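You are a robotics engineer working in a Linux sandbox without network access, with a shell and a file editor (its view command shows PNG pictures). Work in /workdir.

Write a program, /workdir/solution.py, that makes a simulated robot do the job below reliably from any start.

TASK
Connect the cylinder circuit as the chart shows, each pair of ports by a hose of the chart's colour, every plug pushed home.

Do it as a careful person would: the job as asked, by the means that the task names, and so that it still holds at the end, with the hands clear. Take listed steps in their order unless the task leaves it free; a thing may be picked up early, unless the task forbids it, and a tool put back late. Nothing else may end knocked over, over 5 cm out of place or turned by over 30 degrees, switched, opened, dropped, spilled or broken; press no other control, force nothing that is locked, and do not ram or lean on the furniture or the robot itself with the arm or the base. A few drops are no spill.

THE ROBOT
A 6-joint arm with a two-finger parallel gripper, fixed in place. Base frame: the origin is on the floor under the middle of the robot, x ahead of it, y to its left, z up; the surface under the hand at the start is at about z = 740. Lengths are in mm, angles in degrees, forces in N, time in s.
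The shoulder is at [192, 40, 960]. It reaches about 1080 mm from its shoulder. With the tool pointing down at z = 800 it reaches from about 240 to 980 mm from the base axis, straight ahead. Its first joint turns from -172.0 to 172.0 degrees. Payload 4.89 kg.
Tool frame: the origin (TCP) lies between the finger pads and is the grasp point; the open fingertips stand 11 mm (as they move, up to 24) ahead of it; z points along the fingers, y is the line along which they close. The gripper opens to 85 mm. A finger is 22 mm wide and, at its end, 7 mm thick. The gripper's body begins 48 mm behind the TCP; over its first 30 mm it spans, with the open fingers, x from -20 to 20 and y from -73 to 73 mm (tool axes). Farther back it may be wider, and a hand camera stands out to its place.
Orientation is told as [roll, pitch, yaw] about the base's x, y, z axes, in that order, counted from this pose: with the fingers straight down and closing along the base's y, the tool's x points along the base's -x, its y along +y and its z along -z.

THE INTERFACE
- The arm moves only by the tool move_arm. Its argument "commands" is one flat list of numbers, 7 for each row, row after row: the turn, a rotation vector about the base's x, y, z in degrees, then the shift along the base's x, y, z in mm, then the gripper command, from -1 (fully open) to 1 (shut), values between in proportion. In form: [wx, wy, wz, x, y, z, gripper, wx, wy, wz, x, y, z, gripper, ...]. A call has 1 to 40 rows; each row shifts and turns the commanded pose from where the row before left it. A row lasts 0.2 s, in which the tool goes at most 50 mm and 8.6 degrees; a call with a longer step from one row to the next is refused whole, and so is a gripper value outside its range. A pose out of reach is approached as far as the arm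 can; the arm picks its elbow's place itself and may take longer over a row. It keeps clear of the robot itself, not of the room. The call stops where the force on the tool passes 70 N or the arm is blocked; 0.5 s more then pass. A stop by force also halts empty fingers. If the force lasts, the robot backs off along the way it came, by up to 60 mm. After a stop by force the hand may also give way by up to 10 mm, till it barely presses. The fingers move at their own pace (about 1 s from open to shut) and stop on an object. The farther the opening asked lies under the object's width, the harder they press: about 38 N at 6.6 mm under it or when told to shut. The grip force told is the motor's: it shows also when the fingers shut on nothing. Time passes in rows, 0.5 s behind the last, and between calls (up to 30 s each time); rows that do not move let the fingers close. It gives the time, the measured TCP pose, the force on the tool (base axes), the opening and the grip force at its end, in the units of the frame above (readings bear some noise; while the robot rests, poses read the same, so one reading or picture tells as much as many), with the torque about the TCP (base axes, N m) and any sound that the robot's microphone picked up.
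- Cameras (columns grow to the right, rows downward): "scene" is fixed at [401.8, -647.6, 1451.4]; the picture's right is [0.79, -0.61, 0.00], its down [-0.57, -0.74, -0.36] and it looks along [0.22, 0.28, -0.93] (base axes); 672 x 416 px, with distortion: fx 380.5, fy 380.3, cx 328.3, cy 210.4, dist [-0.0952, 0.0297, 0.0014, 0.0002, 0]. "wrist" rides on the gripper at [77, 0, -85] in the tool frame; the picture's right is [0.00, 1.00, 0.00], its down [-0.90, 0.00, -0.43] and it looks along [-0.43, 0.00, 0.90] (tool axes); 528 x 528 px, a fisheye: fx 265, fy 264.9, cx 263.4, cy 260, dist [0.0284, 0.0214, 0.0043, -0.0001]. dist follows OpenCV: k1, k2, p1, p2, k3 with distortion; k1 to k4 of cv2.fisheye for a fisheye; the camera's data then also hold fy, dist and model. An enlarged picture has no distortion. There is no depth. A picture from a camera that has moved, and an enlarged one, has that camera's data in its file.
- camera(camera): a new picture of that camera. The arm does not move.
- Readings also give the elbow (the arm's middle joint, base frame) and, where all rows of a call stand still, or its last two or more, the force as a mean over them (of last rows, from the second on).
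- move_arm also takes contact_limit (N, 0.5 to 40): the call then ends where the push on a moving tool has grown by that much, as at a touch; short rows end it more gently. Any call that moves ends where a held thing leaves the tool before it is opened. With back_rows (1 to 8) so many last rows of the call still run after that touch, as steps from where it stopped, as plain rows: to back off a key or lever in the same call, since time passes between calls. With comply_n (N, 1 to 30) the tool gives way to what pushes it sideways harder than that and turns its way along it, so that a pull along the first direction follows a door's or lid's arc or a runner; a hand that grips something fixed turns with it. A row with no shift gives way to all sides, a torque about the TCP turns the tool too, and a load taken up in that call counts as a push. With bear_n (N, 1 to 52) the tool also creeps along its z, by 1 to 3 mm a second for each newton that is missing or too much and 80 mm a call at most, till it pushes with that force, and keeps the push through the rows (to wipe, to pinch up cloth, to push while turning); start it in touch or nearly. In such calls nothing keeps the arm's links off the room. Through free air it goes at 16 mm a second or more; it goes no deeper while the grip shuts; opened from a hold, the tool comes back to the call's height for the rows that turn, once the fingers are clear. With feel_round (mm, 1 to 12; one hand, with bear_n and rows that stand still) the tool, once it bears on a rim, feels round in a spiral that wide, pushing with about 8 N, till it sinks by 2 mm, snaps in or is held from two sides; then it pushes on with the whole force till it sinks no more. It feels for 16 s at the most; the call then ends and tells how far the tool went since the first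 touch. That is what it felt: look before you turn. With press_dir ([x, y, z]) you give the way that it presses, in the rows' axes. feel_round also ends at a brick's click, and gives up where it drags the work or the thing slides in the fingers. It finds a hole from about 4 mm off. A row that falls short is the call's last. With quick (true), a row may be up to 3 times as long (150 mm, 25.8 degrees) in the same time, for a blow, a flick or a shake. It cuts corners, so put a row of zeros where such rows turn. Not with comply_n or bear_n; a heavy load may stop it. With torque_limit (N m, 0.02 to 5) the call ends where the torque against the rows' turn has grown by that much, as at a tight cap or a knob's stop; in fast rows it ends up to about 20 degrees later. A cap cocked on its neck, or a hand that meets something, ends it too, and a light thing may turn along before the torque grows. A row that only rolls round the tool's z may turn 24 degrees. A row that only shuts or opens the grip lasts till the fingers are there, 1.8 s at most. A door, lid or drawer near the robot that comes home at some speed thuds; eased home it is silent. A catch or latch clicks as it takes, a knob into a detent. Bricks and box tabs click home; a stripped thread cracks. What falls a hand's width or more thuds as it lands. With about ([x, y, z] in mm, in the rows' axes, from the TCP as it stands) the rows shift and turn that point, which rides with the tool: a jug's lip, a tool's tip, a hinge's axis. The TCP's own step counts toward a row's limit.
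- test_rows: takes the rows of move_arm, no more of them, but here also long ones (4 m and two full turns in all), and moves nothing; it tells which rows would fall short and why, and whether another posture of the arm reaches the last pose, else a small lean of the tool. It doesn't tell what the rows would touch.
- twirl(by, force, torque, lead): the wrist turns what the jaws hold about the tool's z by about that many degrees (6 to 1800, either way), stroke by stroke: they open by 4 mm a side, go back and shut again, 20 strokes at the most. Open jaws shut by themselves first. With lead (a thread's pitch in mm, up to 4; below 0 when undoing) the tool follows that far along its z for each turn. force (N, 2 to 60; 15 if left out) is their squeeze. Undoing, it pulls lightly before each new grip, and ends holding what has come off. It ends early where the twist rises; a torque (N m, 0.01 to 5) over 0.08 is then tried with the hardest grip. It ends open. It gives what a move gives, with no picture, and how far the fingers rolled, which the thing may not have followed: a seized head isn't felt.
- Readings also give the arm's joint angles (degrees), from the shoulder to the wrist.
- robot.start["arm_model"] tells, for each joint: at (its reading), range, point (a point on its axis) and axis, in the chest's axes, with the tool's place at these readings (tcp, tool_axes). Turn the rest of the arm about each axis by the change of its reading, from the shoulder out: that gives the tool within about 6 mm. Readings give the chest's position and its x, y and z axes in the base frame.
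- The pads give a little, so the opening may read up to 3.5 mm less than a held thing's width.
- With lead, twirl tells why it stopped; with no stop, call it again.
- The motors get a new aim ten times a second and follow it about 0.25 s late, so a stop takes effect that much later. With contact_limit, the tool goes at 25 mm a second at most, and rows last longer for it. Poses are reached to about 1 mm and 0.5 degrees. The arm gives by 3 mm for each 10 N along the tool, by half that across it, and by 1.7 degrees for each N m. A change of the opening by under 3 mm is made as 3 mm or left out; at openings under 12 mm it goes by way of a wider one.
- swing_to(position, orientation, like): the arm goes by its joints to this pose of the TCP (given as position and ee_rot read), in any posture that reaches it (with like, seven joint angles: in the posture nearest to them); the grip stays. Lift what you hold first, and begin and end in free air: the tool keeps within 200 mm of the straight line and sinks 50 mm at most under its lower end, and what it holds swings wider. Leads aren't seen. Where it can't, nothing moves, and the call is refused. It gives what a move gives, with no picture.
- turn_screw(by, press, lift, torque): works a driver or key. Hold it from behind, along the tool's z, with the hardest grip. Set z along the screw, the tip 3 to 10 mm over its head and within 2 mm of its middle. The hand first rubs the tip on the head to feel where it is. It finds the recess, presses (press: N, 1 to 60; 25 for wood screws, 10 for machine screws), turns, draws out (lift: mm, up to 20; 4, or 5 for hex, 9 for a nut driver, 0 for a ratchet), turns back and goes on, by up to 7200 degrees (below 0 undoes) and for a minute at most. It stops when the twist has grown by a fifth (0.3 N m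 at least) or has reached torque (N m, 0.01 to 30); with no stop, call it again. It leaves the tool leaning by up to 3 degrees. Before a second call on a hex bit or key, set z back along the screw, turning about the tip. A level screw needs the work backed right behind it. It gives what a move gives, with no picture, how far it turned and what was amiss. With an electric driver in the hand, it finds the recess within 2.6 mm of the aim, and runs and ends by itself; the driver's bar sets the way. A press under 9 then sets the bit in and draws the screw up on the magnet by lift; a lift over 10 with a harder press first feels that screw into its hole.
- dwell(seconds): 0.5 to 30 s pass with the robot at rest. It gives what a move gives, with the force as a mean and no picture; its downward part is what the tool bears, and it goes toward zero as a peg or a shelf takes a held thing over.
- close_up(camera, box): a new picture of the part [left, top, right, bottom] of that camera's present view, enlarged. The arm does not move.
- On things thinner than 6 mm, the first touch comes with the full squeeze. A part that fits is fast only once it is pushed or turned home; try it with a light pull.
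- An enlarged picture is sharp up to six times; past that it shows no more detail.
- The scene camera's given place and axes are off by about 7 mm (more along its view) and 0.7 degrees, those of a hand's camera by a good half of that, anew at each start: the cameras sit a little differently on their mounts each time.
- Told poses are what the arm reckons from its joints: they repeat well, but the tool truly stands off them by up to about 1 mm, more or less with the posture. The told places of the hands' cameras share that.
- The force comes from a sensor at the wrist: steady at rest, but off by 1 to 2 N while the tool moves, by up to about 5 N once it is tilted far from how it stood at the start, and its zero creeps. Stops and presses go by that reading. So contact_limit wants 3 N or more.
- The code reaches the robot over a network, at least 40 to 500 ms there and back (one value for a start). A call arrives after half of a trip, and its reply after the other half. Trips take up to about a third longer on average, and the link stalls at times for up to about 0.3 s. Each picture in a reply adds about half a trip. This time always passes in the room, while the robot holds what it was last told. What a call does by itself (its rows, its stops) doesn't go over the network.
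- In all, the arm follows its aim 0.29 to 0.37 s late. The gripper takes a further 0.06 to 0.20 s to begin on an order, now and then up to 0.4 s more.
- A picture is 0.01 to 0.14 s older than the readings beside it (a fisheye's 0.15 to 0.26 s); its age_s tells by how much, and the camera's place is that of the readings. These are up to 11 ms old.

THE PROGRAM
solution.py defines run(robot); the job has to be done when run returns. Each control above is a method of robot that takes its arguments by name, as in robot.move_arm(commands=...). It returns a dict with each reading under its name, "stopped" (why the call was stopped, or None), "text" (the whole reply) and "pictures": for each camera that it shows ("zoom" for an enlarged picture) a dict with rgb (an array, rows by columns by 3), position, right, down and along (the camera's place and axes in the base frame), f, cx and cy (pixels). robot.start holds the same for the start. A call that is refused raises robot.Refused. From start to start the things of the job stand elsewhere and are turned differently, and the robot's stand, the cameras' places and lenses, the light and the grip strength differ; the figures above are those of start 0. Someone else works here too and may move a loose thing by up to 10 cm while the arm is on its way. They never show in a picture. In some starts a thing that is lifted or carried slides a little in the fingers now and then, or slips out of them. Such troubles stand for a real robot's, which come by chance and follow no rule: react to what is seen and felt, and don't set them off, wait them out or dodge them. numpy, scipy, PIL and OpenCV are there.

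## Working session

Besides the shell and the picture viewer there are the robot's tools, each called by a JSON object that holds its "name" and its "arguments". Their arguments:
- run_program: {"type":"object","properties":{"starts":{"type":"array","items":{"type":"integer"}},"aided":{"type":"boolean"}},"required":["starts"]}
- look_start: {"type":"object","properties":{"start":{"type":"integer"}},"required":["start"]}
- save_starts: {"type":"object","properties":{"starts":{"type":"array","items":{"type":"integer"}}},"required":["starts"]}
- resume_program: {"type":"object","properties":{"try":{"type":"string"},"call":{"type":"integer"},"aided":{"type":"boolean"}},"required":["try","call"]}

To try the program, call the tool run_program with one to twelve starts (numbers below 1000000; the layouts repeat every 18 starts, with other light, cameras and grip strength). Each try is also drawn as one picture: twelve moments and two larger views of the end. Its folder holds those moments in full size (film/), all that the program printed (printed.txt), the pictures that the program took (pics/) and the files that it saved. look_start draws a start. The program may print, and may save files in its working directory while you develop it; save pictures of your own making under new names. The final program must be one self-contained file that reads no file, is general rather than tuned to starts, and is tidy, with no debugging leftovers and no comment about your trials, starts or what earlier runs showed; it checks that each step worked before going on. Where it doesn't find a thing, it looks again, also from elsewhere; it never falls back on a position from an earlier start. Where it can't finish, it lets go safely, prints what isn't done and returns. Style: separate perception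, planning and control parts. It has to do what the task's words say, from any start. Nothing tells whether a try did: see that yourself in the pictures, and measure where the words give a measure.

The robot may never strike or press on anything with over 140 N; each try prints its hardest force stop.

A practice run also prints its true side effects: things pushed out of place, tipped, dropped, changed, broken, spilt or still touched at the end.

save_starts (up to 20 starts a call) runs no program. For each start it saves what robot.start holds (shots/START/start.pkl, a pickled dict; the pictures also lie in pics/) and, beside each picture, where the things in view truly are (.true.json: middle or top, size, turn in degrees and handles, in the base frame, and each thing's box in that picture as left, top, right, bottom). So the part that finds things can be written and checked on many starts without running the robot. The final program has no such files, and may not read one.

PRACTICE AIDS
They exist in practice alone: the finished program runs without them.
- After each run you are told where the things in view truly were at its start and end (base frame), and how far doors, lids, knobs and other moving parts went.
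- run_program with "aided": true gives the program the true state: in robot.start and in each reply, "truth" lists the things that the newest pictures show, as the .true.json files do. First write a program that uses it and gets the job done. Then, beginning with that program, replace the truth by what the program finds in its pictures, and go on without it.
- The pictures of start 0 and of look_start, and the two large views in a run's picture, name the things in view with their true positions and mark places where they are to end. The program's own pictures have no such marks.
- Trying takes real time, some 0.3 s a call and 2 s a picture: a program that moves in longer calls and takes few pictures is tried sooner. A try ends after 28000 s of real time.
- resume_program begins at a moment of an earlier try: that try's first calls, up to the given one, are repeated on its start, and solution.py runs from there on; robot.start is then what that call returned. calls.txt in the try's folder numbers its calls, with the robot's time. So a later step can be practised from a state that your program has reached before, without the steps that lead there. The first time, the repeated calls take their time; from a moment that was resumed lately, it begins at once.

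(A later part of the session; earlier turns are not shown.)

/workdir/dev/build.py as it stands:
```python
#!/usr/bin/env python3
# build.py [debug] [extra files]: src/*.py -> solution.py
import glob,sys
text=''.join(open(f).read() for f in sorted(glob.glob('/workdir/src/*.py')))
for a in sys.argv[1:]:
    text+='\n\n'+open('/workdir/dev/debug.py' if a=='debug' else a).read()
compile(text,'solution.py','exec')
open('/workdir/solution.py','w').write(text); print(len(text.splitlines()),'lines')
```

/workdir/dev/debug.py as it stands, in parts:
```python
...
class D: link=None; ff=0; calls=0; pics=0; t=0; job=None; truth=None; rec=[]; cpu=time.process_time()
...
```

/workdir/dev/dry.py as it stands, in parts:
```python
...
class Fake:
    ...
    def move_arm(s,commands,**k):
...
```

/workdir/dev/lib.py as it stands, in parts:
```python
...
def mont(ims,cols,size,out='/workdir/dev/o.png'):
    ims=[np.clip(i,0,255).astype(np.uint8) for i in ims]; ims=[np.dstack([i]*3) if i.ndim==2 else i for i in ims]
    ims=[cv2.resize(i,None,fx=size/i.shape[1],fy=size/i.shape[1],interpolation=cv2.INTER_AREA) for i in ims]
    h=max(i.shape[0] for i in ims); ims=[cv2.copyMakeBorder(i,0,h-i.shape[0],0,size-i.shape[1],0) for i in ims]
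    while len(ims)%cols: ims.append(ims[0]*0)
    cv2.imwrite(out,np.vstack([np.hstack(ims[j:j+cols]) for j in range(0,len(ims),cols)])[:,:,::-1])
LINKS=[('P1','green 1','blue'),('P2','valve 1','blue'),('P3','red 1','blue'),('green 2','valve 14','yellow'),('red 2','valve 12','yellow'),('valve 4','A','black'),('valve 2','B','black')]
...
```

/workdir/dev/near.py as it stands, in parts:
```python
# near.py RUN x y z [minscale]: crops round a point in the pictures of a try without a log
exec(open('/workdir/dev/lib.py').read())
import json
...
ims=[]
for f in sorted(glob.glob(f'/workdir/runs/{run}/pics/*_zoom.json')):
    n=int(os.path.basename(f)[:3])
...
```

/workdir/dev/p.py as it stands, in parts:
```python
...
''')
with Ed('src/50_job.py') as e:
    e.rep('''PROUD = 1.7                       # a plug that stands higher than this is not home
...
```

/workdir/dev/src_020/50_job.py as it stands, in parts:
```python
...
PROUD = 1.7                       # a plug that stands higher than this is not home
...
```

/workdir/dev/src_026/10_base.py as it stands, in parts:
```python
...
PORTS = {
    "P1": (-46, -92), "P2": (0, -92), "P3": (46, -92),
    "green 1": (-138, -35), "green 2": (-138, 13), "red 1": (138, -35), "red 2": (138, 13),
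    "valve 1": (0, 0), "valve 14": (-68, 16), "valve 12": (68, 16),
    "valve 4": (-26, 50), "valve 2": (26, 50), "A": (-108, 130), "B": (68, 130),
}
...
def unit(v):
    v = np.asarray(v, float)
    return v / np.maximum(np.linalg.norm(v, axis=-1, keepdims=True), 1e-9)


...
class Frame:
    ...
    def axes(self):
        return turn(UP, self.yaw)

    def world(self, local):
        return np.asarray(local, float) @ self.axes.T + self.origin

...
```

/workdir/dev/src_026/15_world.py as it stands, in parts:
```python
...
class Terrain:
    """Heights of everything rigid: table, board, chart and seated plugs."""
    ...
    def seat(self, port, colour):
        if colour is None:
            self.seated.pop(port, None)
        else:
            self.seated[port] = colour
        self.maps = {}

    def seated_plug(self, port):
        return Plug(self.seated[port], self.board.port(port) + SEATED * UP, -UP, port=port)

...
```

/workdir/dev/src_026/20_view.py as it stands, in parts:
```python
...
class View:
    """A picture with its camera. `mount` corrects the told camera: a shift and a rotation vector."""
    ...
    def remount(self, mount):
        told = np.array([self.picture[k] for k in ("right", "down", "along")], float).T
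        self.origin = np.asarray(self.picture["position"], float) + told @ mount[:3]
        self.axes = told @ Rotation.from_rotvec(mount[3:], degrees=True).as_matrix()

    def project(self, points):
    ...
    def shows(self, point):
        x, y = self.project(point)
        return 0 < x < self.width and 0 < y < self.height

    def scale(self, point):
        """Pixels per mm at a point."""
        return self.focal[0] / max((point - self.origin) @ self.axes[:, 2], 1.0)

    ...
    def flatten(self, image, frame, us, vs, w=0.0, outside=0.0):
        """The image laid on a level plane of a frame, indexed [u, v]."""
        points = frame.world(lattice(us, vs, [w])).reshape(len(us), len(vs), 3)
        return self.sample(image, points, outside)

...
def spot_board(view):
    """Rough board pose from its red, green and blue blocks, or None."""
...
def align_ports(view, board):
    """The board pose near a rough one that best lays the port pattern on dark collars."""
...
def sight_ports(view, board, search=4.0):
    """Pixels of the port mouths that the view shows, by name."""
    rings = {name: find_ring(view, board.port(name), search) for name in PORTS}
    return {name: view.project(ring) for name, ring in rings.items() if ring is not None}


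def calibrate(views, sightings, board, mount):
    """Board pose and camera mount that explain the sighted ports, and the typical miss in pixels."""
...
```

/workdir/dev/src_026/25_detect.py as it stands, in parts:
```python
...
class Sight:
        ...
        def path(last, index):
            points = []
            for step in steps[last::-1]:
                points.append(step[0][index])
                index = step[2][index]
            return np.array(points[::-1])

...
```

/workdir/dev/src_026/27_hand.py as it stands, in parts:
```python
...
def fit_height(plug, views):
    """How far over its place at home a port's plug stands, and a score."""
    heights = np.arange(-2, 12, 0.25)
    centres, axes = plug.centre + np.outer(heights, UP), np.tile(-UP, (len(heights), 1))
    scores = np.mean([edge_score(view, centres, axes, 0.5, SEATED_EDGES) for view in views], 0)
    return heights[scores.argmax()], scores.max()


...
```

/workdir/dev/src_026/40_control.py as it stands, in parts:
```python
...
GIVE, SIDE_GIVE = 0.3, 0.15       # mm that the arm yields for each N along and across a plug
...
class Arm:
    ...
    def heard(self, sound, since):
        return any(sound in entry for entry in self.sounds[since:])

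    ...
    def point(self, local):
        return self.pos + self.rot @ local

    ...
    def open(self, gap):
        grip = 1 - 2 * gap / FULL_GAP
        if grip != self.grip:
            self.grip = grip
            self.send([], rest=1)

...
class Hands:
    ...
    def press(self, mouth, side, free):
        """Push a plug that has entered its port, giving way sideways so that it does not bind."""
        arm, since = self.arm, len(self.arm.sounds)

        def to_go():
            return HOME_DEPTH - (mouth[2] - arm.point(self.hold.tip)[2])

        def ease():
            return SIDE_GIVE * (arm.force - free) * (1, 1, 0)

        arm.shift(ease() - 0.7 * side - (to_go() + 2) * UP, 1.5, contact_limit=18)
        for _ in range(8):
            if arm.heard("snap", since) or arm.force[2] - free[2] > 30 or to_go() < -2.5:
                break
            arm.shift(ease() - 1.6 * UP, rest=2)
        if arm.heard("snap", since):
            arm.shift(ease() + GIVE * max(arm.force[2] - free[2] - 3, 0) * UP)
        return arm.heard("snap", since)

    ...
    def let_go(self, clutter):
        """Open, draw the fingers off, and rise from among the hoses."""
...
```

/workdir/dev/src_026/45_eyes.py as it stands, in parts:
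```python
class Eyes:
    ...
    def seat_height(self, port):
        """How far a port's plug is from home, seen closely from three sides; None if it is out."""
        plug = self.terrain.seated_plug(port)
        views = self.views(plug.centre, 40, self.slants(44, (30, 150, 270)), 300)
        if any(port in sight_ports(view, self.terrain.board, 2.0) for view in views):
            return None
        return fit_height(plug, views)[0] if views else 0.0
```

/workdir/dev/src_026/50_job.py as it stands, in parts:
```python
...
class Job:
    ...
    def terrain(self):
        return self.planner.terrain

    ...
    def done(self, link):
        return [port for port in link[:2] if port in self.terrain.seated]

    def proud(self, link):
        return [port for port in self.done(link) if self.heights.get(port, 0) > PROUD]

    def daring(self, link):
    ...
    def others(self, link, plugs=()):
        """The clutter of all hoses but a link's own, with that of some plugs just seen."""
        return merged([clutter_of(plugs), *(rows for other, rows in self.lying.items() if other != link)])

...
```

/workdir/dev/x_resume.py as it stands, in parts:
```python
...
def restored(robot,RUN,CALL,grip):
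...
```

```bash
cd /workdir; sed -n 1,158p src/40_control.py; sed -n 222,253p src/40_control.py; cat dev/x_p1.py
```

```text
# =============================================================================
# Control
# =============================================================================

GIVE, SIDE_GIVE = 0.3, 0.15       # mm that the arm yields for each N along and across a plug


class Setback(Exception):
    """A step did not work out; the job looks again and goes on."""


class Arm:
    """The robot's motions, with its latest readings."""

    def __init__(self, robot):
        self.robot = robot
        self.grip = -1.0
        self.sounds = []
        self.note(robot.start)

    def note(self, reply):
        self.pos, self.rot = np.array(reply["position"], float), tool_rotation(reply["ee_rot"])
        self.force, self.torque = np.array(reply["wrist_force"], float), np.array(reply["wrist_torque"], float)
        self.gap, self.stopped = reply["finger_gap"], reply["stopped"]

    def call(self, control, **arguments):
        try:
            reply = getattr(self.robot, control)(**arguments)
        except self.robot.Refused as refusal:
            raise Setback(f"the robot refused: {refusal}") from None
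        if reply.get("heard"):
            self.sounds.append(str(reply["heard"]))
        return reply

    def heard(self, sound, since):
        return any(sound in entry for entry in self.sounds[since:])

    @property
    def pose(self):
        return self.pos, self.rot

    def point(self, local):
        return self.pos + self.rot @ local

    def send(self, steps, rest=0, **options):
        """Run rows of turn and shift, then `rest` still ones; gives whether all of them ran."""
        steps = np.vstack([np.reshape(steps, (-1, 6)), np.zeros((rest, 6))])
        rows = np.c_[steps, np.full(len(steps), self.grip)]
        for first in range(0, len(rows), 40):
            self.note(self.call("move_arm", commands=rows[first:first + 40].round(3).ravel().tolist(), **options))
            if self.stopped:
                return False
        return True

    def follow(self, pos, rot, rest=1, **options):
        pos, rot = np.vstack([self.pos, pos]), np.concatenate([self.rot[None], rot])
        turns = Rotation.from_matrix(rot[1:] @ np.swapaxes(rot[:-1], 1, 2)).as_rotvec(degrees=True)
        steps = np.hstack([turns, np.diff(pos, axis=0)])
        parts = np.ceil(np.linalg.norm(steps.reshape(-1, 2, 3), axis=2) / (8.4, 49)).max(1).clip(1).astype(int)
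        return self.send(np.repeat(steps / parts[:, None], parts, axis=0), rest, **options)

    def straight(self, pos, rot=None, step=15.0, **options):
        """Go in a line to a pose, at most `step` in a row."""
        turning = Rotation.from_matrix((self.rot if rot is None else rot) @ self.rot.T).as_rotvec(degrees=True)
        count = int(max(np.linalg.norm(pos - self.pos) / step, np.linalg.norm(turning) / 5)) + 1
        return self.send(np.tile(np.r_[turning, pos - self.pos] / count, (count, 1)), **options)

    def shift(self, by, step=15.0, **options):
        return self.straight(self.pos + by, None, step, **options)

    def open(self, gap):
        grip = 1 - 2 * gap / FULL_GAP
        if grip != self.grip:
            self.grip = grip
            self.send([], rest=1)

    def swing(self, pos, rot, joints):
        self.note(self.call("swing_to", position=pos.tolist(), orientation=tool_angles(rot).tolist(),
                            like=np.insert(joints, 2, 0).tolist()))

    def picture(self, camera, box=None):
        if box is None:
            return self.call("camera", camera=camera)["pictures"][camera]
        return self.call("close_up", camera=camera, box=box)["pictures"]["zoom"]


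class Hands:
    """Planned motions: travel, pick up, carry, push home, let go."""

    def __init__(self, arm, planner):
        self.arm, self.planner = arm, planner
        self.hold = None
        self.misses = []              # by how much the ports lay off their aim: ahead and aside

    def move(self, pos, rot):
        """Follow a path, feeling the way wherever hoses may stand; turn back if the hand is held up."""
        arm, start = self.arm, self.arm.pose
        among = self.planner.headroom(pos, rot, arm.gap) < 0
        for rows in np.split(np.arange(len(pos)), np.flatnonzero(np.diff(among)) + 1):
            guard = {"contact_limit": 12} if among[rows[0]] else {}
            if not arm.follow(pos[rows], rot[rows], rest=2 if rows[-1] == len(pos) - 1 else 0, **guard):
                arm.send([], rest=4)
                break
        self.check_held()
        turned = Rotation.from_matrix(rot @ arm.rot.T).magnitude()
        off = np.linalg.norm(pos - arm.pos, axis=1) + 1.5 * np.degrees(turned)
        if off[-1] > 9:
            back = np.arange(off.argmin())[::-1]
            arm.follow(np.vstack([pos[back], start[0]]), np.concatenate([rot[back], start[1][None]]), contact_limit=25)
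            raise Setback("the arm was held up")

    def travel(self, pos, rot):
        """Bring the empty hand to a pose."""
        arm, planner = self.arm, self.planner
        path = planner.travel(arm.pose, (pos, rot), arm.gap)
        if path is None:
            safe = planner.terrain.board.table + 350
            arm.shift(max(safe - arm.pos[2], 0) * UP, 40)
            middle = planner.kinematics.base + 520 * unit((pos - planner.kinematics.base) * (1, 1, 0))
            middle[2] = safe + 50
            upright = tool_rotation([0, 0, heading(middle - planner.kinematics.base)])
            arm.swing(middle, upright, planner.kinematics.solve(middle, upright)[0])
            path = planner.travel(arm.pose, (pos, rot), arm.gap)
        if path is None:
            raise Setback("there is no way for the hand")
        self.move(*path)

    def take(self, grasp):
        """From above a plug: go down, shut the fingers and lift."""
        arm = self.arm
        clear = arm.straight(grasp.pos + 9 * grasp.way, grasp.rot, 5, contact_limit=6)
        if not (clear and arm.straight(grasp.pos, grasp.rot, 1.5, contact_limit=4)):
            if (arm.pos - grasp.pos) @ grasp.way > 3:
                raise Setback("something is in the fingers' way")
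            arm.shift(0.8 * grasp.way)
        arm.open(0)
        if not grasp.hold.gaps[0] < arm.gap < grasp.hold.gaps[1]:
            raise Setback("the fingers did not shut on the plug alone")
        self.hold = replace(grasp.hold, centre=grasp.hold.centre + (grasp.pos - arm.pos) @ arm.rot * (1, 0, 1))
        arm.straight(grasp.above, grasp.rot, 5, rest=2, contact_limit=25)
        self.check_held()

    def check_held(self):
        if self.hold is not None and self.arm.gap < self.hold.gaps[0]:
            if self.arm.gap < 1.5:
                self.hold = None
            raise Setback("the plug slipped out")

    def carry(self, options, tether, clutter):
        """Take the held plug to the first of the poses that it can get to; gives that pose."""
        for _, pos, rot in options[:12]:
            path = self.planner.carry(self.arm.pose, (pos, rot), self.hold, tether, clutter)
            if path is not None:
                self.move(*path)
                return pos, rot
        raise Setback("there is no way to carry the plug")
        free = (self.planner.room(pos, rot, RELEASE_GAP) > 1) & (tip[:, 2] > terrain.height(tip, 3) + 6)
        arm.shift(-4 * np.cumprod(free).sum() * UP, contact_limit=5)

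    def let_go(self, clutter):
        """Open, draw the fingers off, and rise from among the hoses."""
        arm = self.arm
        arm.open(max(RELEASE_GAP, arm.gap))
        self.hold = None
        arm.shift(self.planner.way_out(*arm.pose, arm.gap, clutter), contact_limit=5)
        for limit, remedy in ((5, self.sidestep), (5, self.sidestep), (5, self.dip), (5, self.sidestep), (25, None)):
            rise = 5 - self.planner.headroom(arm.pos, arm.rot, arm.gap)
            if rise < 5 or arm.shift(rise * UP, contact_limit=limit) or remedy is None:
                break
            remedy()

    def sidestep(self):
        """Slacken a hose that hangs on the hand, and draw away the side on which it was felt to pull."""
        arm, planner = self.arm, self.planner
        arm.send([], rest=2)
        force, torque = arm.force, arm.torque
        arm.shift(planner.leeway(*arm.pose, arm.gap, -25 * UP), rest=2, contact_limit=8)
        lever, across = np.cross(force - arm.force, torque - arm.torque), arm.rot[:, 1]
        arm.shift(planner.leeway(*arm.pose, arm.gap, -np.copysign(70, lever @ across) * across), contact_limit=5)

    def dip(self):
        """Slacken a hose that hangs on the hand, and point the fingers down so that it slides off."""
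        arm = self.arm
        upright = tool_rotation([0, 0, tool_angles(arm.rot)[2]])
        pos = arm.pos - 12 * UP
        if self.planner.room(np.array([pos, pos]), np.array([arm.rot, upright]), arm.gap).min() > 0:
            arm.shift(-12 * UP, contact_limit=8)
            arm.straight(pos, upright, contact_limit=10)
def probe(robot):
    j=restored(robot,'021_start70',355,1.0); T=j.terrain; T.seat('valve 14','yellow'); j.eyes.lens.remount(j.eyes.mount); L=LINKS[3]
    j.links=j.links[:4]; j.heights={p:0 for p in T.seated if p not in L}; j.steps[L]=2; D.link=L; j.reseats[L]=1
    j.hands.let_go(j.others(L)); j.review()
    while j.pending(): j.advance(j.pending()[0])
    print(j.heights,j.missing())
```

```bash
cd /workdir; cat > dev/endcheck.py <<'E'
# endcheck.py RUN...: from the saved pictures alone: calibrate, last close look per port, last overview laid flat
exec(open('/workdir/dev/lib.py').read())
import json
from PIL import Image
def load(f,mount=None):
    j=json.load(open(f)); j={k:(np.array(v) if isinstance(v,list) else v) for k,v in j.items()}; j['rgb']=np.array(Image.open(f[:-4]+'png').convert('RGB'))
    return View(j,mount)
COL={p:c for a,b,c in LINKS for p in (a,b)}
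ims=[]
for run in sys.argv[1:]:
    fs=sorted(glob.glob(f'/workdir/runs/{run}/pics/*_zoom.json'),key=lambda f:int(os.path.basename(f).split('_')[0]))
    vs=[load(f) for f in fs[:5]]
    board=next(filter(None,(spot_board(v) for v in vs))); board=align_ports(vs[0],board)
    seen=[sight_ports(v,align_ports(v,board)) for v in vs]; mount=np.zeros(6)
    for _ in range(2):
        board,mount,miss=calibrate(vs,seen,board,mount); seen=[sight_ports(v,board,2.0) for v in vs]
    T=Terrain(board,(-200,0)); T.seated=dict(COL); V=[load(f,mount) for f in fs]; out=[]
    for port in PORTS:
        p=T.seated_plug(port)
        def aimed(v):
            x,y=v.project(p.centre); return (p.centre-v.origin)@v.axes[:,2]>0 and abs(x-v.width/2)<45 and abs(y-v.height/2)<45 and v.scale(p.centre)>2.5
        idx=[i for i in range(len(V)-2) if all(aimed(v) for v in V[i:i+3])]
        if not idx: out.append(f'{port}: ?'); continue
        w=V[idx[-1]:idx[-1]+3]
        for v in w: v.target=p.centre
        h,s=fit_height(p,w); out.append(f'{port}:{h:+.2f}'+('' if s>.4 else f'(s{s:.2f})'))
    print(run,'miss %.2f'%miss,' '.join(out),flush=True)
    mid=board.world((0,10,0)); over=[v for v in V if 0<v.scale(mid)<2.2 and v.shows(board.world((-150,0,0))) and v.shows(board.world((150,0,0)))][-3:]
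    v=over[0]; im=v.flatten(v.rgb,board,np.arange(-215,215,.9),np.arange(-150,200,.9),5).transpose(1,0,2)[::-1]
    im=(255*(np.clip(im,0,255)/255)**.75).astype(np.uint8).copy(); cv2.putText(im,run[9:],(5,22),0,.8,(255,0,0),2); ims.append(im)
mont(ims,4,420)
E
python3 dev/endcheck.py $(cd runs; ls -d 027_*)
```

```text
027_start100 miss 0.11 P1:-0.50 P2:-0.75 P3:-0.50 green 1:+0.00 green 2:-1.00 red 1:-0.75 red 2:-0.50 valve 1:-0.25 valve 14:-0.50 valve 12:-0.50 valve 4:-0.75 valve 2:-0.50 A:-0.50 B:-0.25
027_start101 miss 0.11 P1:-0.25 P2:-0.50 P3:+0.25 green 1:+0.00 green 2:-0.50 red 1:-0.25 red 2:-0.25 valve 1:-0.50 valve 14:-0.25 valve 12:-0.25 valve 4:-0.25 valve 2:-0.25 A:+0.00 B:+0.00
027_start102 miss 0.07 P1:+0.25 P2:+0.00 P3:+0.00 green 1:+0.50 green 2:-0.25 red 1:+0.00 red 2:+0.25 valve 1:+0.00 valve 14:+0.25 valve 12:+0.00 valve 4:+0.00 valve 2:+0.25 A:+0.00 B:+0.25
027_start104 miss 0.12 P1:+0.00 P2:-0.25 P3:-0.50 green 1:-0.75 green 2:-0.25 red 1:-0.75 red 2:-0.50 valve 1:-0.25 valve 14:-0.25 valve 12:-0.75 valve 4:+0.75 valve 2:-0.50 A:-0.25 B:-0.75
027_start105 miss 0.09 P1:+0.50 P2:+0.50 P3:-0.25 green 1:+0.25 green 2:+0.00 red 1:-0.25 red 2:-0.25 valve 1:+0.00 valve 14:+0.00 valve 12:-0.25 valve 4:+0.00 valve 2:+0.00 A:+0.00 B:-0.50
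027_start106 miss 0.11 P1:+0.00 P2:-0.50 P3:-0.75 green 1:-0.25 green 2:-0.50 red 1:-0.50 red 2:-0.50 valve 1:+0.75 valve 14:-0.25 valve 12:-0.50 valve 4:-0.25 valve 2:-0.25 A:-0.50 B:-0.25
027_start90 miss 0.09 P1:+0.00 P2:+0.00 P3:-0.25 green 1:-0.25 green 2:+0.00 red 1:-0.25 red 2:-0.25 valve 1:+0.00 valve 14:-0.50 valve 12:-0.50 valve 4:-0.25 valve 2:-0.25 A:-0.75 B:-0.25
027_start92 miss 0.11 P1:-0.25 P2:-0.25 P3:-0.25 green 1:+0.00 green 2:+0.25 red 1:+0.00 red 2:+0.00 valve 1:+0.00 valve 14:-0.25 valve 12:+0.00 valve 4:-0.25 valve 2:+0.25 A:-0.25 B:+0.00
027_start94 miss 0.08 P1:-0.25 P2:-0.50 P3:-0.50 green 1:-0.50 green 2:-0.50 red 1:-0.50 red 2:-0.25 valve 1:-0.50 valve 14:-0.75 valve 12:-0.50 valve 4:+0.00 valve 2:+0.00 A:+0.00 B:-0.25
027_start95 miss 0.09 P1:+0.25 P2:+0.00 P3:+0.50 green 1:+0.00 green 2:-0.25 red 1:+0.00 red 2:-0.50 valve 1:+0.25 valve 14:+0.00 valve 12:+0.25 valve 4:+0.00 valve 2:-0.25 A:-0.50 B:-0.25
027_start97 miss 0.15 P1:-0.75 P2:-0.50 P3:-0.50 green 1:-0.25 green 2:-0.75 red 1:-0.25 red 2:-0.50 valve 1:-0.25 valve 14:-0.25 valve 12:-0.50 valve 4:+0.25 valve 2:+0.50 A:-0.25 B:-0.25
027_start98 miss 0.08 P1:-0.25 P2:+0.00 P3:+0.00 green 1:+0.00 green 2:-0.25 red 1:-0.50 red 2:-0.50 valve 1:+0.00 valve 14:-0.50 valve 12:+0.00 valve 4:+0.00 valve 2:+0.00 A:+0.50 B:-0.25
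```

View /workdir/dev/o.png

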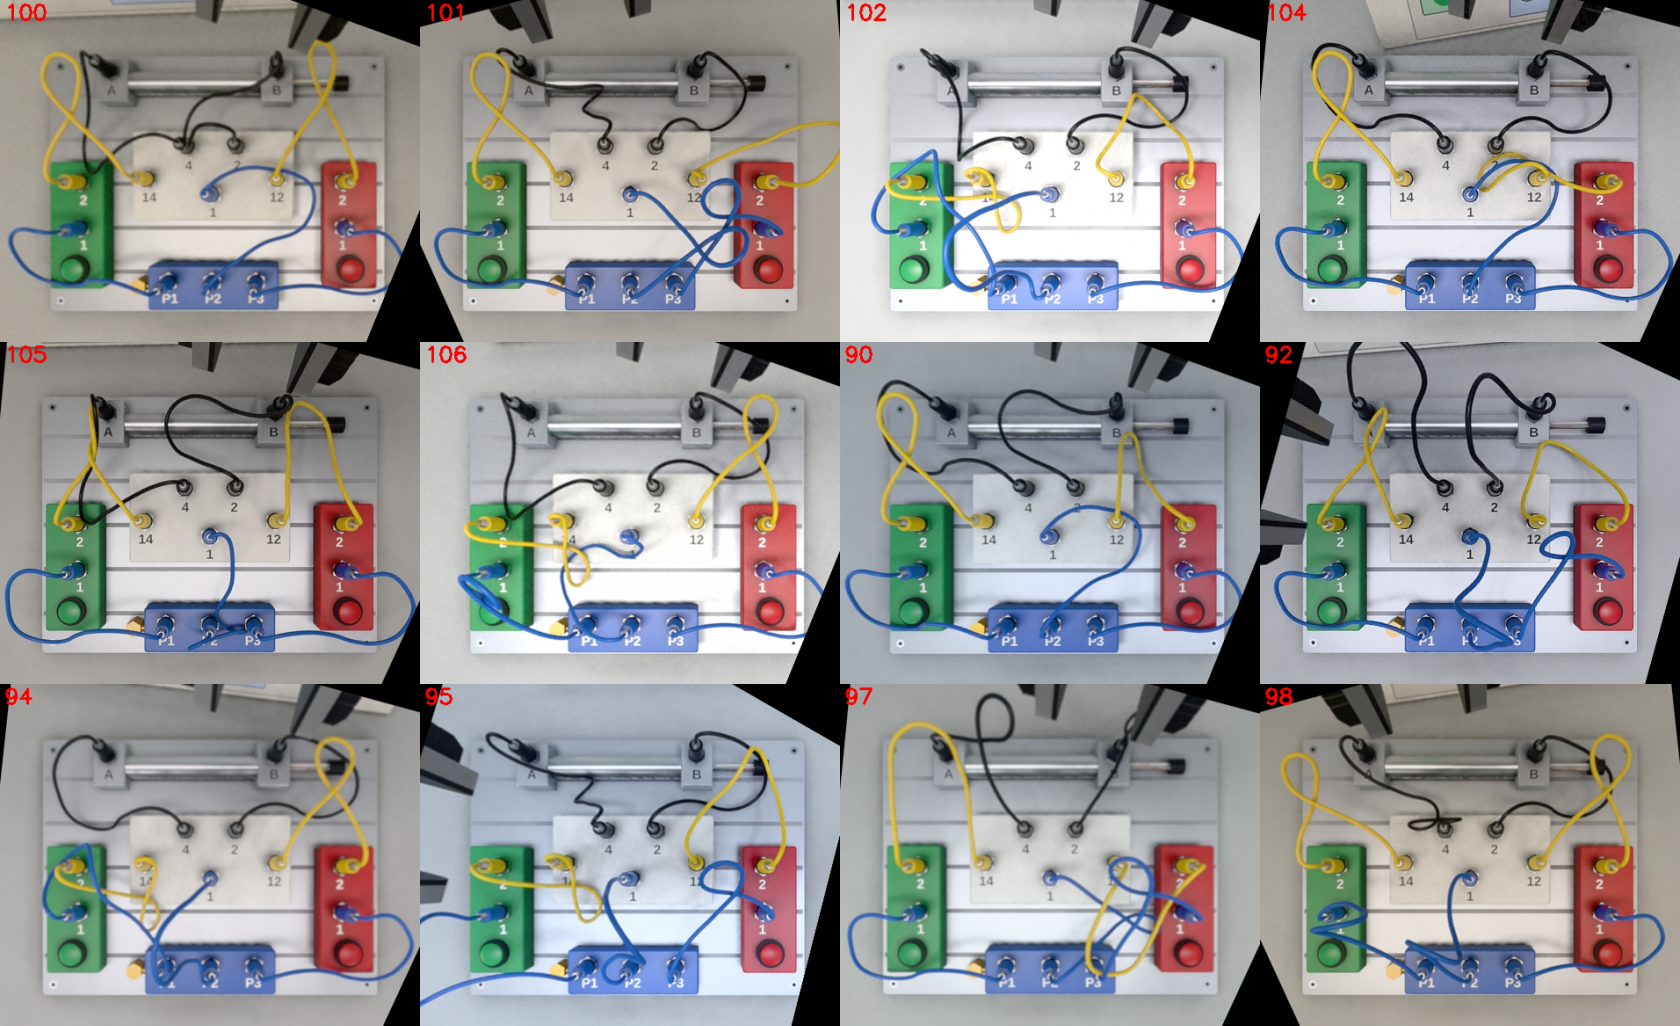

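```bash
cd /workdir; cat > dev/t_hf.py <<'E'
import glob,re,sys,numpy as np
rows=[]
for f in sorted(glob.glob(f'/workdir/runs/0{sys.argv[1]}_*/log.txt')):
    L=open(f).read().split('\n'); port=None; last={}; mine=[]
    for i,l in enumerate(L):
        m=re.search(r'push (.*) h -?\d+ from',l)
        if m: port=m.group(1); tr=[]; last[port]=tr
        m=re.match(r' *(\d+) +\d+ +\[(.*?)\] \[(.*?)\]',l)
        if m and port is not None: tr.append((int(m.group(1)),np.array(m.group(2).split(),float),np.array(m.group(3).split(),float),'stop' in l))
        m=re.search(r'HEIGHT (.*) \d (-?[\d.]+) s[\d.]+ close',l)
        if m and m.group(1) in last:
            tr=last.pop(m.group(1)); free=[t for t in tr if t[1][2]>5][-1][2] if any(t[1][2]>5 for t in tr) else np.zeros(3)
            a,b=tr[-2],tr[-1]; mine.append([f.split('/')[-2],m.group(1),a[0],float(m.group(2)),a[1][2],a[2][2]-free[2],b[1][2],b[2][2]-free[2],a[3]])
    med=np.median([r[3] for r in mine])
    for r in mine: r[3]-=med
    rows+=mine
d=np.array([r[3:] for r in rows],float); print(len(d)); print(np.corrcoef(d.T)[0].round(2)); print(np.percentile(d,[0,5,25,50,75,95,100],axis=0).round(2))
for r in sorted(rows,key=lambda r:-r[3])[:14]: print(r[:3],np.round(r[3:],2))
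print('stops',[ (r[0][4:],r[1],round(r[3],2),round(r[5],1)) for r in rows if r[8]])
E
python3 dev/t_hf.py 26; cat dev/x_resume.py
```

```text
170
[ 1.    0.12 -0.36  0.19 -0.37  0.49]
[[ -0.62 -18.3   -7.9  -18.3  -10.5    0.  ]
 [ -0.38 -13.8    9.39 -13.8    4.19   0.  ]
 [  0.   -13.5   11.13 -13.5    5.52   0.  ]
 [  0.   -13.3   11.9  -13.3    6.6    0.  ]
 [  0.25 -13.    12.9  -13.     7.48   0.  ]
 [  0.57 -12.6   14.66 -12.6    8.7    0.  ]
 [  1.75 -11.8   17.1  -11.7   10.9    1.  ]]
['026_start79', 'valve 12', 430] [  1.75 -13.    -7.9  -11.7   -8.3    1.  ]
['026_start77', 'valve 14', 331] [  1.25 -12.5   -7.8  -12.3  -10.5    1.  ]
['026_start79', 'P3', 703] [  1.  -13.   16.2 -13.    2.9   0. ]
['026_start73', 'A', 57] [  0.75 -13.5   12.   -13.4    7.9    0.  ]
['026_start79', 'P1', 599] [  0.75 -13.2   11.5  -13.2    8.1    0.  ]
['026_start81', 'valve 4', 108] [  0.75 -13.4   12.2  -13.5    7.1    0.  ]
['026_start81', 'P1', 587] [  0.75 -13.5    9.7  -13.5    5.7    0.  ]
['026_start87', 'valve 2', 167] [  0.75 -12.8    9.3  -12.8    8.2    0.  ]
['026_start89', 'A', 59] [  0.62 -12.7   11.9  -12.7    8.     0.  ]
['026_start75', 'valve 1', 219] [  0.5 -13.6  12.1 -13.6   7.4   0. ]
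['026_start75', 'P2', 248] [  0.5 -13.6  10.9 -13.6   6.    0. ]
['026_start75', 'P3', 572] [  0.5 -13.4  13.2 -13.4   4.5   0. ]
['026_start77', 'P1', 526] [  0.5 -12.6  14.4 -12.6   8.2   0. ]
['026_start79', 'valve 4', 89] [  0.5 -13.2  12.5 -13.3   7.7   0. ]
stops [('start77', 'valve 14', np.float64(1.25), np.float64(-7.8)), ('start79', 'valve 12', np.float64(1.75), np.float64(-7.9))]
LINKS=[('P1','green 1','blue'),('P2','valve 1','blue'),('P3','red 1','blue'),('green 2','valve 14','yellow'),('red 2','valve 12','yellow'),('valve 4','A','black'),('valve 2','B','black')]
def restored(robot,RUN,CALL,grip):
    Rr=pickle.load(open(f'/workdir/runs/{RUN}/rec.pkl','rb')); r=[r for r in Rr if r['tag']=='view' and r['call']<=CALL][-1]
    st=pickle.load(open('/workdir/shots/%d/start.pkl'%int(RUN.split('start')[1]),'rb'))
    class R:
        start=st; Refused=robot.Refused
        def __getattr__(s,n): return getattr(robot,n)
    D.job=j=Job(Spy(R())); j.arm.note(robot.dwell(seconds=.5)); j.arm.grip=grip
    o,y,e,c,s=r['terrain']; T=j.planner.terrain=Terrain(Board(o,y),e,Chart(*c)); T.seated=dict(s); T.chart.links=LINKS
    j.eyes.mount,j.eyes.balance=r['mount'],r['balance']; j.links=working_order(LINKS)
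    j.planner.pairs={a:b for k in LINKS for a,b in (k[:2],k[1::-1])}
    ly=[x for x in Rr if x['tag']=='lying' and x['call']<=CALL]; j.lying=dict(ly[-1]['lying']) if ly else {}
    if grip==1: j.hands.hold=Hold(**r['hold'])
    return j
def run(robot):
    try: probe(robot)
    except BaseException: log(traceback.format_exc()); print(traceback.format_exc()[-600:])
    finally: pickle.dump(D.rec,open('rec.pkl','wb'))
```

```bash
cd /workdir; cp solution.py dev/solution_027.py; cat > solution.py <<'E'
import numpy as np
def run(robot):
    G = 1.0
    def go(dz, g=G, rest=2):
        r = robot.move_arm(commands=[0,0,0,0,0,dz,g] + [0,0,0,0,0,0,g]*rest)
        print(dz, r['position'], r['wrist_force'], r['finger_gap'], r.get('heard'), r['stopped'])
        return r
    def look():
        r = robot.camera(camera='wrist')
        print([ (t.get('name'), t.get('middle')) for t in r.get('truth', []) if 'yellow' in str(t.get('name'))])
    print(robot.start['position'], robot.start['wrist_force'])
    go(0); look()
    for _ in range(6):
        r = go(-1.2); look()
        if r['wrist_force'][2] > 20: break
    for _ in range(8):
        r = go(1.2); look()
        if r['wrist_force'][2] < -11: break
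    go(0, 0.3); look()
    robot.dwell(seconds=10); look()
E
```

```text
(no output)
```

{"name": "resume_program", "arguments": {"try": "026_start77", "call": 331, "aided": true}}

```text
start 77: the program ran to its end; ended at 882 s after 34 calls; force stops 0; side effects: none; picture: runs/028_start77/film.png
truly, at the start (base frame, mm): blue hose middle [699.0, 8.0, 743.0]; blue hose plug middle [622.0, -55.0, 747.0], turned -34.0 degrees; blue hose plug middle [657.0, -82.0, 747.0], turned 141.0 degrees; yellow hose middle [758.0, -76.0, 743.0]; yellow hose plug middle [671.0, -124.0, 747.0], turned -47.0 degrees; yellow hose plug middle [700.0, -156.0, 747.0], turned 131.0 degrees; blue hose middle [837.0, -76.0, 743.0]; blue hose plug middle [765.0, -145.0, 747.0], turned -30.0 degrees; blue hose plug middle [802.0, -169.0, 747.0], turned 146.0 degrees; black hose middle [959.0, -209.0, 743.0]; black hose plug middle [868.0, -249.0, 747.0], turned -52.0 degrees; black hose plug middle [894.0, -284.0, 747.0], turned 125.0 degrees; blue hose middle [184.0, -512.0, 743.0]; blue hose plug middle [263.0, -452.0, 747.0], turned 108.0 degrees; blue hose plug middle [281.0, -493.0, 747.0], turned 114.0 degrees; yellow hose middle [259.0, -570.0, 743.0]
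truly, at the end (base frame, mm): blue hose middle [486.0, -322.0, 870.0]; blue hose plug middle [540.0, -327.0, 799.0], turned -12.0 degrees; blue hose plug middle [474.0, -262.0, 799.0], turned -130.0 degrees; yellow hose middle [623.0, -224.0, 815.0]; yellow hose plug middle [600.0, -291.0, 801.0], turned 76.0 degrees; yellow hose plug middle [646.0, -239.0, 799.0], turned -90.0 degrees; blue hose middle [837.0, -76.0, 743.0]; blue hose plug middle [765.0, -145.0, 747.0], turned -30.0 degrees; blue hose plug middle [802.0, -169.0, 747.0], turned 145.0 degrees; black hose middle [652.0, -348.0, 805.0]; black hose plug middle [708.0, -343.0, 799.0], turned -171.0 degrees; black hose plug middle [593.0, -344.0, 799.0], turned 156.0 degrees; blue hose middle [184.0, -512.0, 743.0]; blue hose plug middle [263.0, -452.0, 747.0], turned 108.0 degrees; blue hose plug middle [281.0, -493.0, 747.0], turned 114.0 degrees; yellow hose middle [259.0, -570.0, 743.0]
 None
[('yellow hose', None), ('yellow hose plug', None), ('yellow hose plug', None), ('yellow hose', None)]
-1.2 [586.0, -279.9, 815.0] [-2.6, -0.5, -0.5] 13.9 None None
[('yellow hose', None), ('yellow hose plug', None), ('yellow hose plug', None), ('yellow hose', None)]
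-1.2 [585.9, -279.9, 815.0] [-1.7, -0.7, 3.0] 13.9 None None
[('yellow hose', None), ('yellow hose plug', None), ('yellow hose plug', None), ('yellow hose', None)]
-1.2 [585.8, -279.8, 815.0] [-2.3, -0.6, 4.6] 13.9 None None
[('yellow hose', None), ('yellow hose plug', None), ('yellow hose plug', None), ('yellow hose', None)]
-1.2 [585.8, -279.8, 814.9] [-2.6, -0.4, 6.8] 13.9 None None
[('yellow hose', None), ('yellow hose plug', None), ('yellow hose plug', None), ('yellow hose', None)]
-1.2 [585.7, -279.8, 814.8] [-2.6, -0.2, 9.2] 13.9 None None
[('yellow hose', None), ('yellow hose plug', None), ('yellow hose plug', None), ('yellow hose', None)]
1.2 [585.8, -279.8, 814.9] [-2.4, -0.7, 6.9] 13.9 None None
[('yellow hose', None), ('yellow hose plug', None), ('yellow hose plug', None), ('yellow hose', None)]
1.2 [585.8, -279.8, 814.9] [-1.8, -0.6, 4.7] 13.9 None None
[('yellow hose', None), ('yellow hose plug', None), ('yellow hose plug', None), ('yellow hose', None)]
1.2 [585.9, -279.9, 814.9] [-1.7, -0.8, 3.0] 13.9 None None
[('yellow hose', None), ('yellow hose plug', None), ('yellow hose plug', None), ('yellow hose', None)]
1.2 [585.9, -279.9, 814.9] [-1.6, -1.5, 0.7] 13.9 None None
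[('yellow hose', None), ('yellow hose plug', None), ('yellow hose plug', None), ('yellow hose', None)]
1.2 [586.0, -280.0, 815.0] [-2.5, -0.5, -2.9] 13.9 None None
[('yellow hose', None), ('yellow hose plug', None), ('yellow hose plug', None), ('yellow hose', None)]
1.2 [586.1, -280.0, 815.0] [-3.2, 0.2, -7.0] 13.9 None None
[('yellow hose', None), ('yellow hose plug', None), ('yellow hose plug', None), ('yellow hose', None)]
1.2 [586.2, -279.9, 816.5] [-3.5, -2.9, -8.8] 13.9 None None
[('yellow hose', None), ('yellow hose plug', None), ('yellow hose plug', None), ('yellow hose', None)]
1.2 [586.2, -280.1, 817.0] [-4.2, 0.3, -9.2] 13.9 None None
[('yellow hose', None), ('yellow hose plug', None), ('yellow hose plug', None), ('yellow hose', None)]
0 [586.4, -280.2, 817.2] [-2.0, -0.9, 0.4] 29.0 None None
[('yellow hose', None), ('yellow hose plug', None), ('yellow hose plug', None), ('yellow hose', None)]
[('yellow hose', None), ('yellow hose plug', None), ('yellow hose plug', None), ('yellow hose', None)]
```

```bash
cd /workdir; python3 - <<'E'
import re
p='src/40_control.py'; s=open(p).read()
old='''        """Push a plug that has entered its port, giving way sideways so that it does not bind."""
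'''
new='''        """Push a plug that has entered its port till it has snapped and bears firmly, giving way sideways."""
'''
assert old in s; s=s.replace(old,new)
old='''        for _ in range(8):
            if arm.heard("snap", since) or arm.force[2] - free[2] > 30 or to_go() < -2.5:
                break
'''
new='''        for _ in range(10):
            enough = FIRM_PUSH if arm.heard("snap", since) else HARDEST_PUSH
            if arm.force[2] - free[2] > enough or to_go() < -2.5:
                break
'''
assert old in s; s=s.replace(old,new)
old='''GIVE, SIDE_GIVE = 0.3, 0.15       # mm that the arm yields for each N along and across a plug
'''
new=old+'''FIRM_PUSH = 12.0                  # takes up the play that a plug has after its snap
HARDEST_PUSH = 30.0
'''
assert old in s; s=s.replace(old,new); open(p,'w').write(s)
p='src/50_job.py'; s=open(p).read()
old='''        return [port for port in self.done(link) if self.heights.get(port, 0) > PROUD]
'''
new='''        """A link's ports whose plugs stand higher than most do."""
        usual = np.median([0, 0, *(self.heights.get(port, 0) for port in self.terrain.seated)])
        return [port for port in self.done(link) if self.heights.get(port, 0) - usual > PROUD]
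'''
assert old in s; s=s.replace(old,new); open(p,'w').write(s)
E
cat > dev/x_p2.py <<'E'
def probe(robot):
    j=restored(robot,'026_start77',330,1.0); T=j.terrain; j.eyes.lens.remount(j.eyes.mount); L=LINKS[3]; D.link=L
    arm,h=j.arm,j.hands; side=unit(arm.rot@h.hold.side*(1,1,0)); mouth=T.board.port('valve 14')+(-1.3,-.4,0)
    print(h.hold, arm.point(h.hold.tip)-mouth)
    note=arm.note
    def spy(r): note(r); print((arm.point(h.hold.tip)-mouth).round(1) if h.hold else '',arm.force,arm.stopped,r.get('heard')) if h.hold else None
    arm.note=spy
    print(h.press(mouth,side,np.array([1.7,-1.8,.7]))); T.seat('valve 14','yellow')
    h.let_go(j.others(L)); print(j.eyes.seat_height('valve 14'),j.eyes.seat_height('green 2'))
E
ls shots | tr '\n' ' '; python3 dev/build.py debug dev/x_resume.py dev/x_p2.py
```

```text
0 1 10 11 12 13 14 15 16 17 2 3 4 5 6 60 7 70 8 9 2247 lines
```

{"name": "save_starts", "arguments": {"starts": [77]}}

```text
shots/77: start.pkl, pics/000_scene.true.json, pics/000_wrist.true.json
```

{"name": "resume_program", "arguments": {"try": "026_start77", "call": 330}}

```text
start 77: the program ran to its end; ended at 885 s after 18 calls; force stops 0; side effects: none; picture: runs/030_start77/film.png
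truly, at the start (base frame, mm): blue hose middle [699.0, 8.0, 743.0]; blue hose plug middle [622.0, -55.0, 747.0], turned -34.0 degrees; blue hose plug middle [657.0, -82.0, 747.0], turned 141.0 degrees; yellow hose middle [758.0, -76.0, 743.0]; yellow hose plug middle [671.0, -124.0, 747.0], turned -47.0 degrees; yellow hose plug middle [700.0, -156.0, 747.0], turned 131.0 degrees; blue hose middle [837.0, -76.0, 743.0]; blue hose plug middle [765.0, -145.0, 747.0], turned -30.0 degrees; blue hose plug middle [802.0, -169.0, 747.0], turned 146.0 degrees; black hose middle [959.0, -209.0, 743.0]; black hose plug middle [868.0, -249.0, 747.0], turned -52.0 degrees; black hose plug middle [894.0, -284.0, 747.0], turned 125.0 degrees; blue hose middle [184.0, -512.0, 743.0]; blue hose plug middle [263.0, -452.0, 747.0], turned 108.0 degrees; blue hose plug middle [281.0, -493.0, 747.0], turned 114.0 degrees; yellow hose middle [259.0, -570.0, 743.0]
truly, at the end (base frame, mm): blue hose middle [486.0, -322.0, 870.0]; blue hose plug middle [540.0, -327.0, 799.0], turned -12.0 degrees; blue hose plug middle [474.0, -262.0, 799.0], turned -130.0 degrees; yellow hose middle [623.0, -224.0, 814.0]; yellow hose plug middle [599.0, -291.0, 799.0], turned 75.0 degrees; yellow hose plug middle [646.0, -239.0, 799.0], turned -90.0 degrees; blue hose middle [837.0, -76.0, 743.0]; blue hose plug middle [765.0, -145.0, 747.0], turned -30.0 degrees; blue hose plug middle [802.0, -169.0, 747.0], turned 145.0 degrees; black hose middle [652.0, -348.0, 805.0]; black hose plug middle [708.0, -343.0, 799.0], turned -171.0 degrees; black hose plug middle [593.0, -344.0, 799.0], turned 156.0 degrees; blue hose middle [184.0, -512.0, 743.0]; blue hose plug middle [263.0, -452.0, 747.0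], turned 108.0 degrees; blue hose plug middle [281.0, -493.0, 747.0], turned 114.0 degrees; yellow hose middle [259.0, -570.0, 743.0]
Hold(centre=array([-4.5,  0. , 21.2]), lean=np.float64(39.889384753304405), backwards=False, gaps=(11.5, 15.6), reach=265.0) [ 1.8 -0.4 -3.9]
[  2.1  -0.4 -12.6] [-2.9  0.3 14.1] None snap
[  2.1  -0.4 -12.6] [-2.4 -0.1  8.2] None None
True
[  2.   -0.3 -12.5] [-2.1 -0.3  1.3] None None
0.25 0.0
```

```bash
cd /workdir; cat > dev/x_p2.py <<'E'
def probe(robot):
    j=restored(robot,'026_start77',330,1.0); T=j.terrain; j.eyes.lens.remount(j.eyes.mount); L=LINKS[3]; D.link=L
    arm,h=j.arm,j.hands; side=unit(arm.rot@h.hold.side*(1,1,0)); mouth=T.board.port('valve 14')+(-1.3,-.4,0)
    print(arm.point(h.hold.tip)-mouth,arm.force)
    note,shift=arm.note,arm.shift
    def spy(r): note(r); print((arm.point(h.hold.tip)-mouth).round(1) if h.hold else '',arm.force,arm.stopped,r.get('heard')) if h.hold else None
    def first(*a,**k): arm.sounds.append('snap'); arm.shift=shift
    arm.note,arm.shift=spy,first
    print(h.press(mouth,side,np.array([1.7,-1.8,.7]))); T.seat('valve 14','yellow')
    h.let_go(j.others(L)); print(j.eyes.seat_height('valve 14'),j.eyes.seat_height('green 2'))
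E
python3 dev/build.py debug dev/x_resume.py dev/x_p2.py
```

```text
2248 lines
```

{"name": "resume_program", "arguments": {"try": "026_start77", "call": 332}}

```text
start 77: the program ran to its end; ended at 896 s after 24 calls; force stops 0; side effects: none; picture: runs/031_start77/film.png
truly, at the start (base frame, mm): blue hose middle [699.0, 8.0, 743.0]; blue hose plug middle [622.0, -55.0, 747.0], turned -34.0 degrees; blue hose plug middle [657.0, -82.0, 747.0], turned 141.0 degrees; yellow hose middle [758.0, -76.0, 743.0]; yellow hose plug middle [671.0, -124.0, 747.0], turned -47.0 degrees; yellow hose plug middle [700.0, -156.0, 747.0], turned 131.0 degrees; blue hose middle [837.0, -76.0, 743.0]; blue hose plug middle [765.0, -145.0, 747.0], turned -30.0 degrees; blue hose plug middle [802.0, -169.0, 747.0], turned 146.0 degrees; black hose middle [959.0, -209.0, 743.0]; black hose plug middle [868.0, -249.0, 747.0], turned -52.0 degrees; black hose plug middle [894.0, -284.0, 747.0], turned 125.0 degrees; blue hose middle [184.0, -512.0, 743.0]; blue hose plug middle [263.0, -452.0, 747.0], turned 108.0 degrees; blue hose plug middle [281.0, -493.0, 747.0], turned 114.0 degrees; yellow hose middle [259.0, -570.0, 743.0]
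truly, at the end (base frame, mm): blue hose middle [486.0, -322.0, 870.0]; blue hose plug middle [540.0, -327.0, 799.0], turned -12.0 degrees; blue hose plug middle [474.0, -262.0, 799.0], turned -130.0 degrees; yellow hose middle [622.0, -224.0, 814.0]; yellow hose plug middle [599.0, -291.0, 799.0], turned 76.0 degrees; yellow hose plug middle [646.0, -239.0, 799.0], turned -90.0 degrees; blue hose middle [837.0, -76.0, 743.0]; blue hose plug middle [765.0, -145.0, 747.0], turned -30.0 degrees; blue hose plug middle [802.0, -169.0, 747.0], turned 145.0 degrees; black hose middle [652.0, -348.0, 805.0]; black hose plug middle [708.0, -343.0, 799.0], turned -171.0 degrees; black hose plug middle [593.0, -344.0, 799.0], turned 156.0 degrees; blue hose middle [184.0, -512.0, 743.0]; blue hose plug middle [263.0, -452.0, 747.0], turned 108.0 degrees; blue hose plug middle [281.0, -493.0, 747.0], turned 114.0 degrees; yellow hose middle [259.0, -570.0, 743.0]
[  2.1  -0.5 -11.9] [-3.7  0.9 -9.5]
[  2.2  -0.6 -11.7] [ 0.4 -2.  -4.4] None None
[  2.1  -0.6 -11.7] [ 0.7 -1.7  0.5] None None
[  2.2  -0.6 -11.7] [ 0.5 -1.7  2.8] None None
[  2.3  -0.5 -11.8] [ 0.4 -1.6  7.4] None None
[  2.4  -0.5 -12. ] [ 0.5 -1.4  9. ] None None
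[  2.4  -0.7 -12.5] [ 0.2 -1.  12.1] None None
[  2.2  -0.6 -12.5] [ 2.4 -0.3 14.7] None None
[  2.1  -0.5 -12.6] [ 0.7 -1.5  8.8] None None
True
[  2.2  -0.5 -12.5] [-1.7 -0.9  0.1] None None
0.75 0.25
```

```bash
cd /workdir; sed -i 's/^FIRM_PUSH = 12.0 /FIRM_PUSH = 15.0 /' src/40_control.py; python3 dev/build.py; python3 dev/lint.py; diff dev/solution_027.py solution.py; cp -r src dev/src_032; grep -nE "open\(.*['\"]|pickle|truth|import " solution.py
```

```text
2120 lines
1399a1400,1401
> FIRM_PUSH = 15.0                  # takes up the play that a plug has after its snap
> HARDEST_PUSH = 30.0
1583c1585
<         """Push a plug that has entered its port, giving way sideways so that it does not bind."""
---
>         """Push a plug that has entered its port till it has snapped and bears firmly, giving way sideways."""
1593,1594c1595,1597
<         for _ in range(8):
<             if arm.heard("snap", since) or arm.force[2] - free[2] > 30 or to_go() < -2.5:
---
>         for _ in range(10):
>             enough = FIRM_PUSH if arm.heard("snap", since) else HARDEST_PUSH
>             if arm.force[2] - free[2] > enough or to_go() < -2.5:
1846c1849,1851
<         return [port for port in self.done(link) if self.heights.get(port, 0) > PROUD]
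---
>         """A link's ports whose plugs stand higher than most do."""
>         usual = np.median([0, 0, *(self.heights.get(port, 0) for port in self.terrain.seated)])
>         return [port for port in self.done(link) if self.heights.get(port, 0) - usual > PROUD]
9:import itertools
10:from collections import Counter
11:from dataclasses import dataclass, field, replace
13:import cv2
14:import numpy as np
15:from scipy import ndimage
16:from scipy.optimize import least_squares, linear_sum_assignment
17:from scipy.spatial import cKDTree
18:from scipy.spatial.transform import Rotation
```

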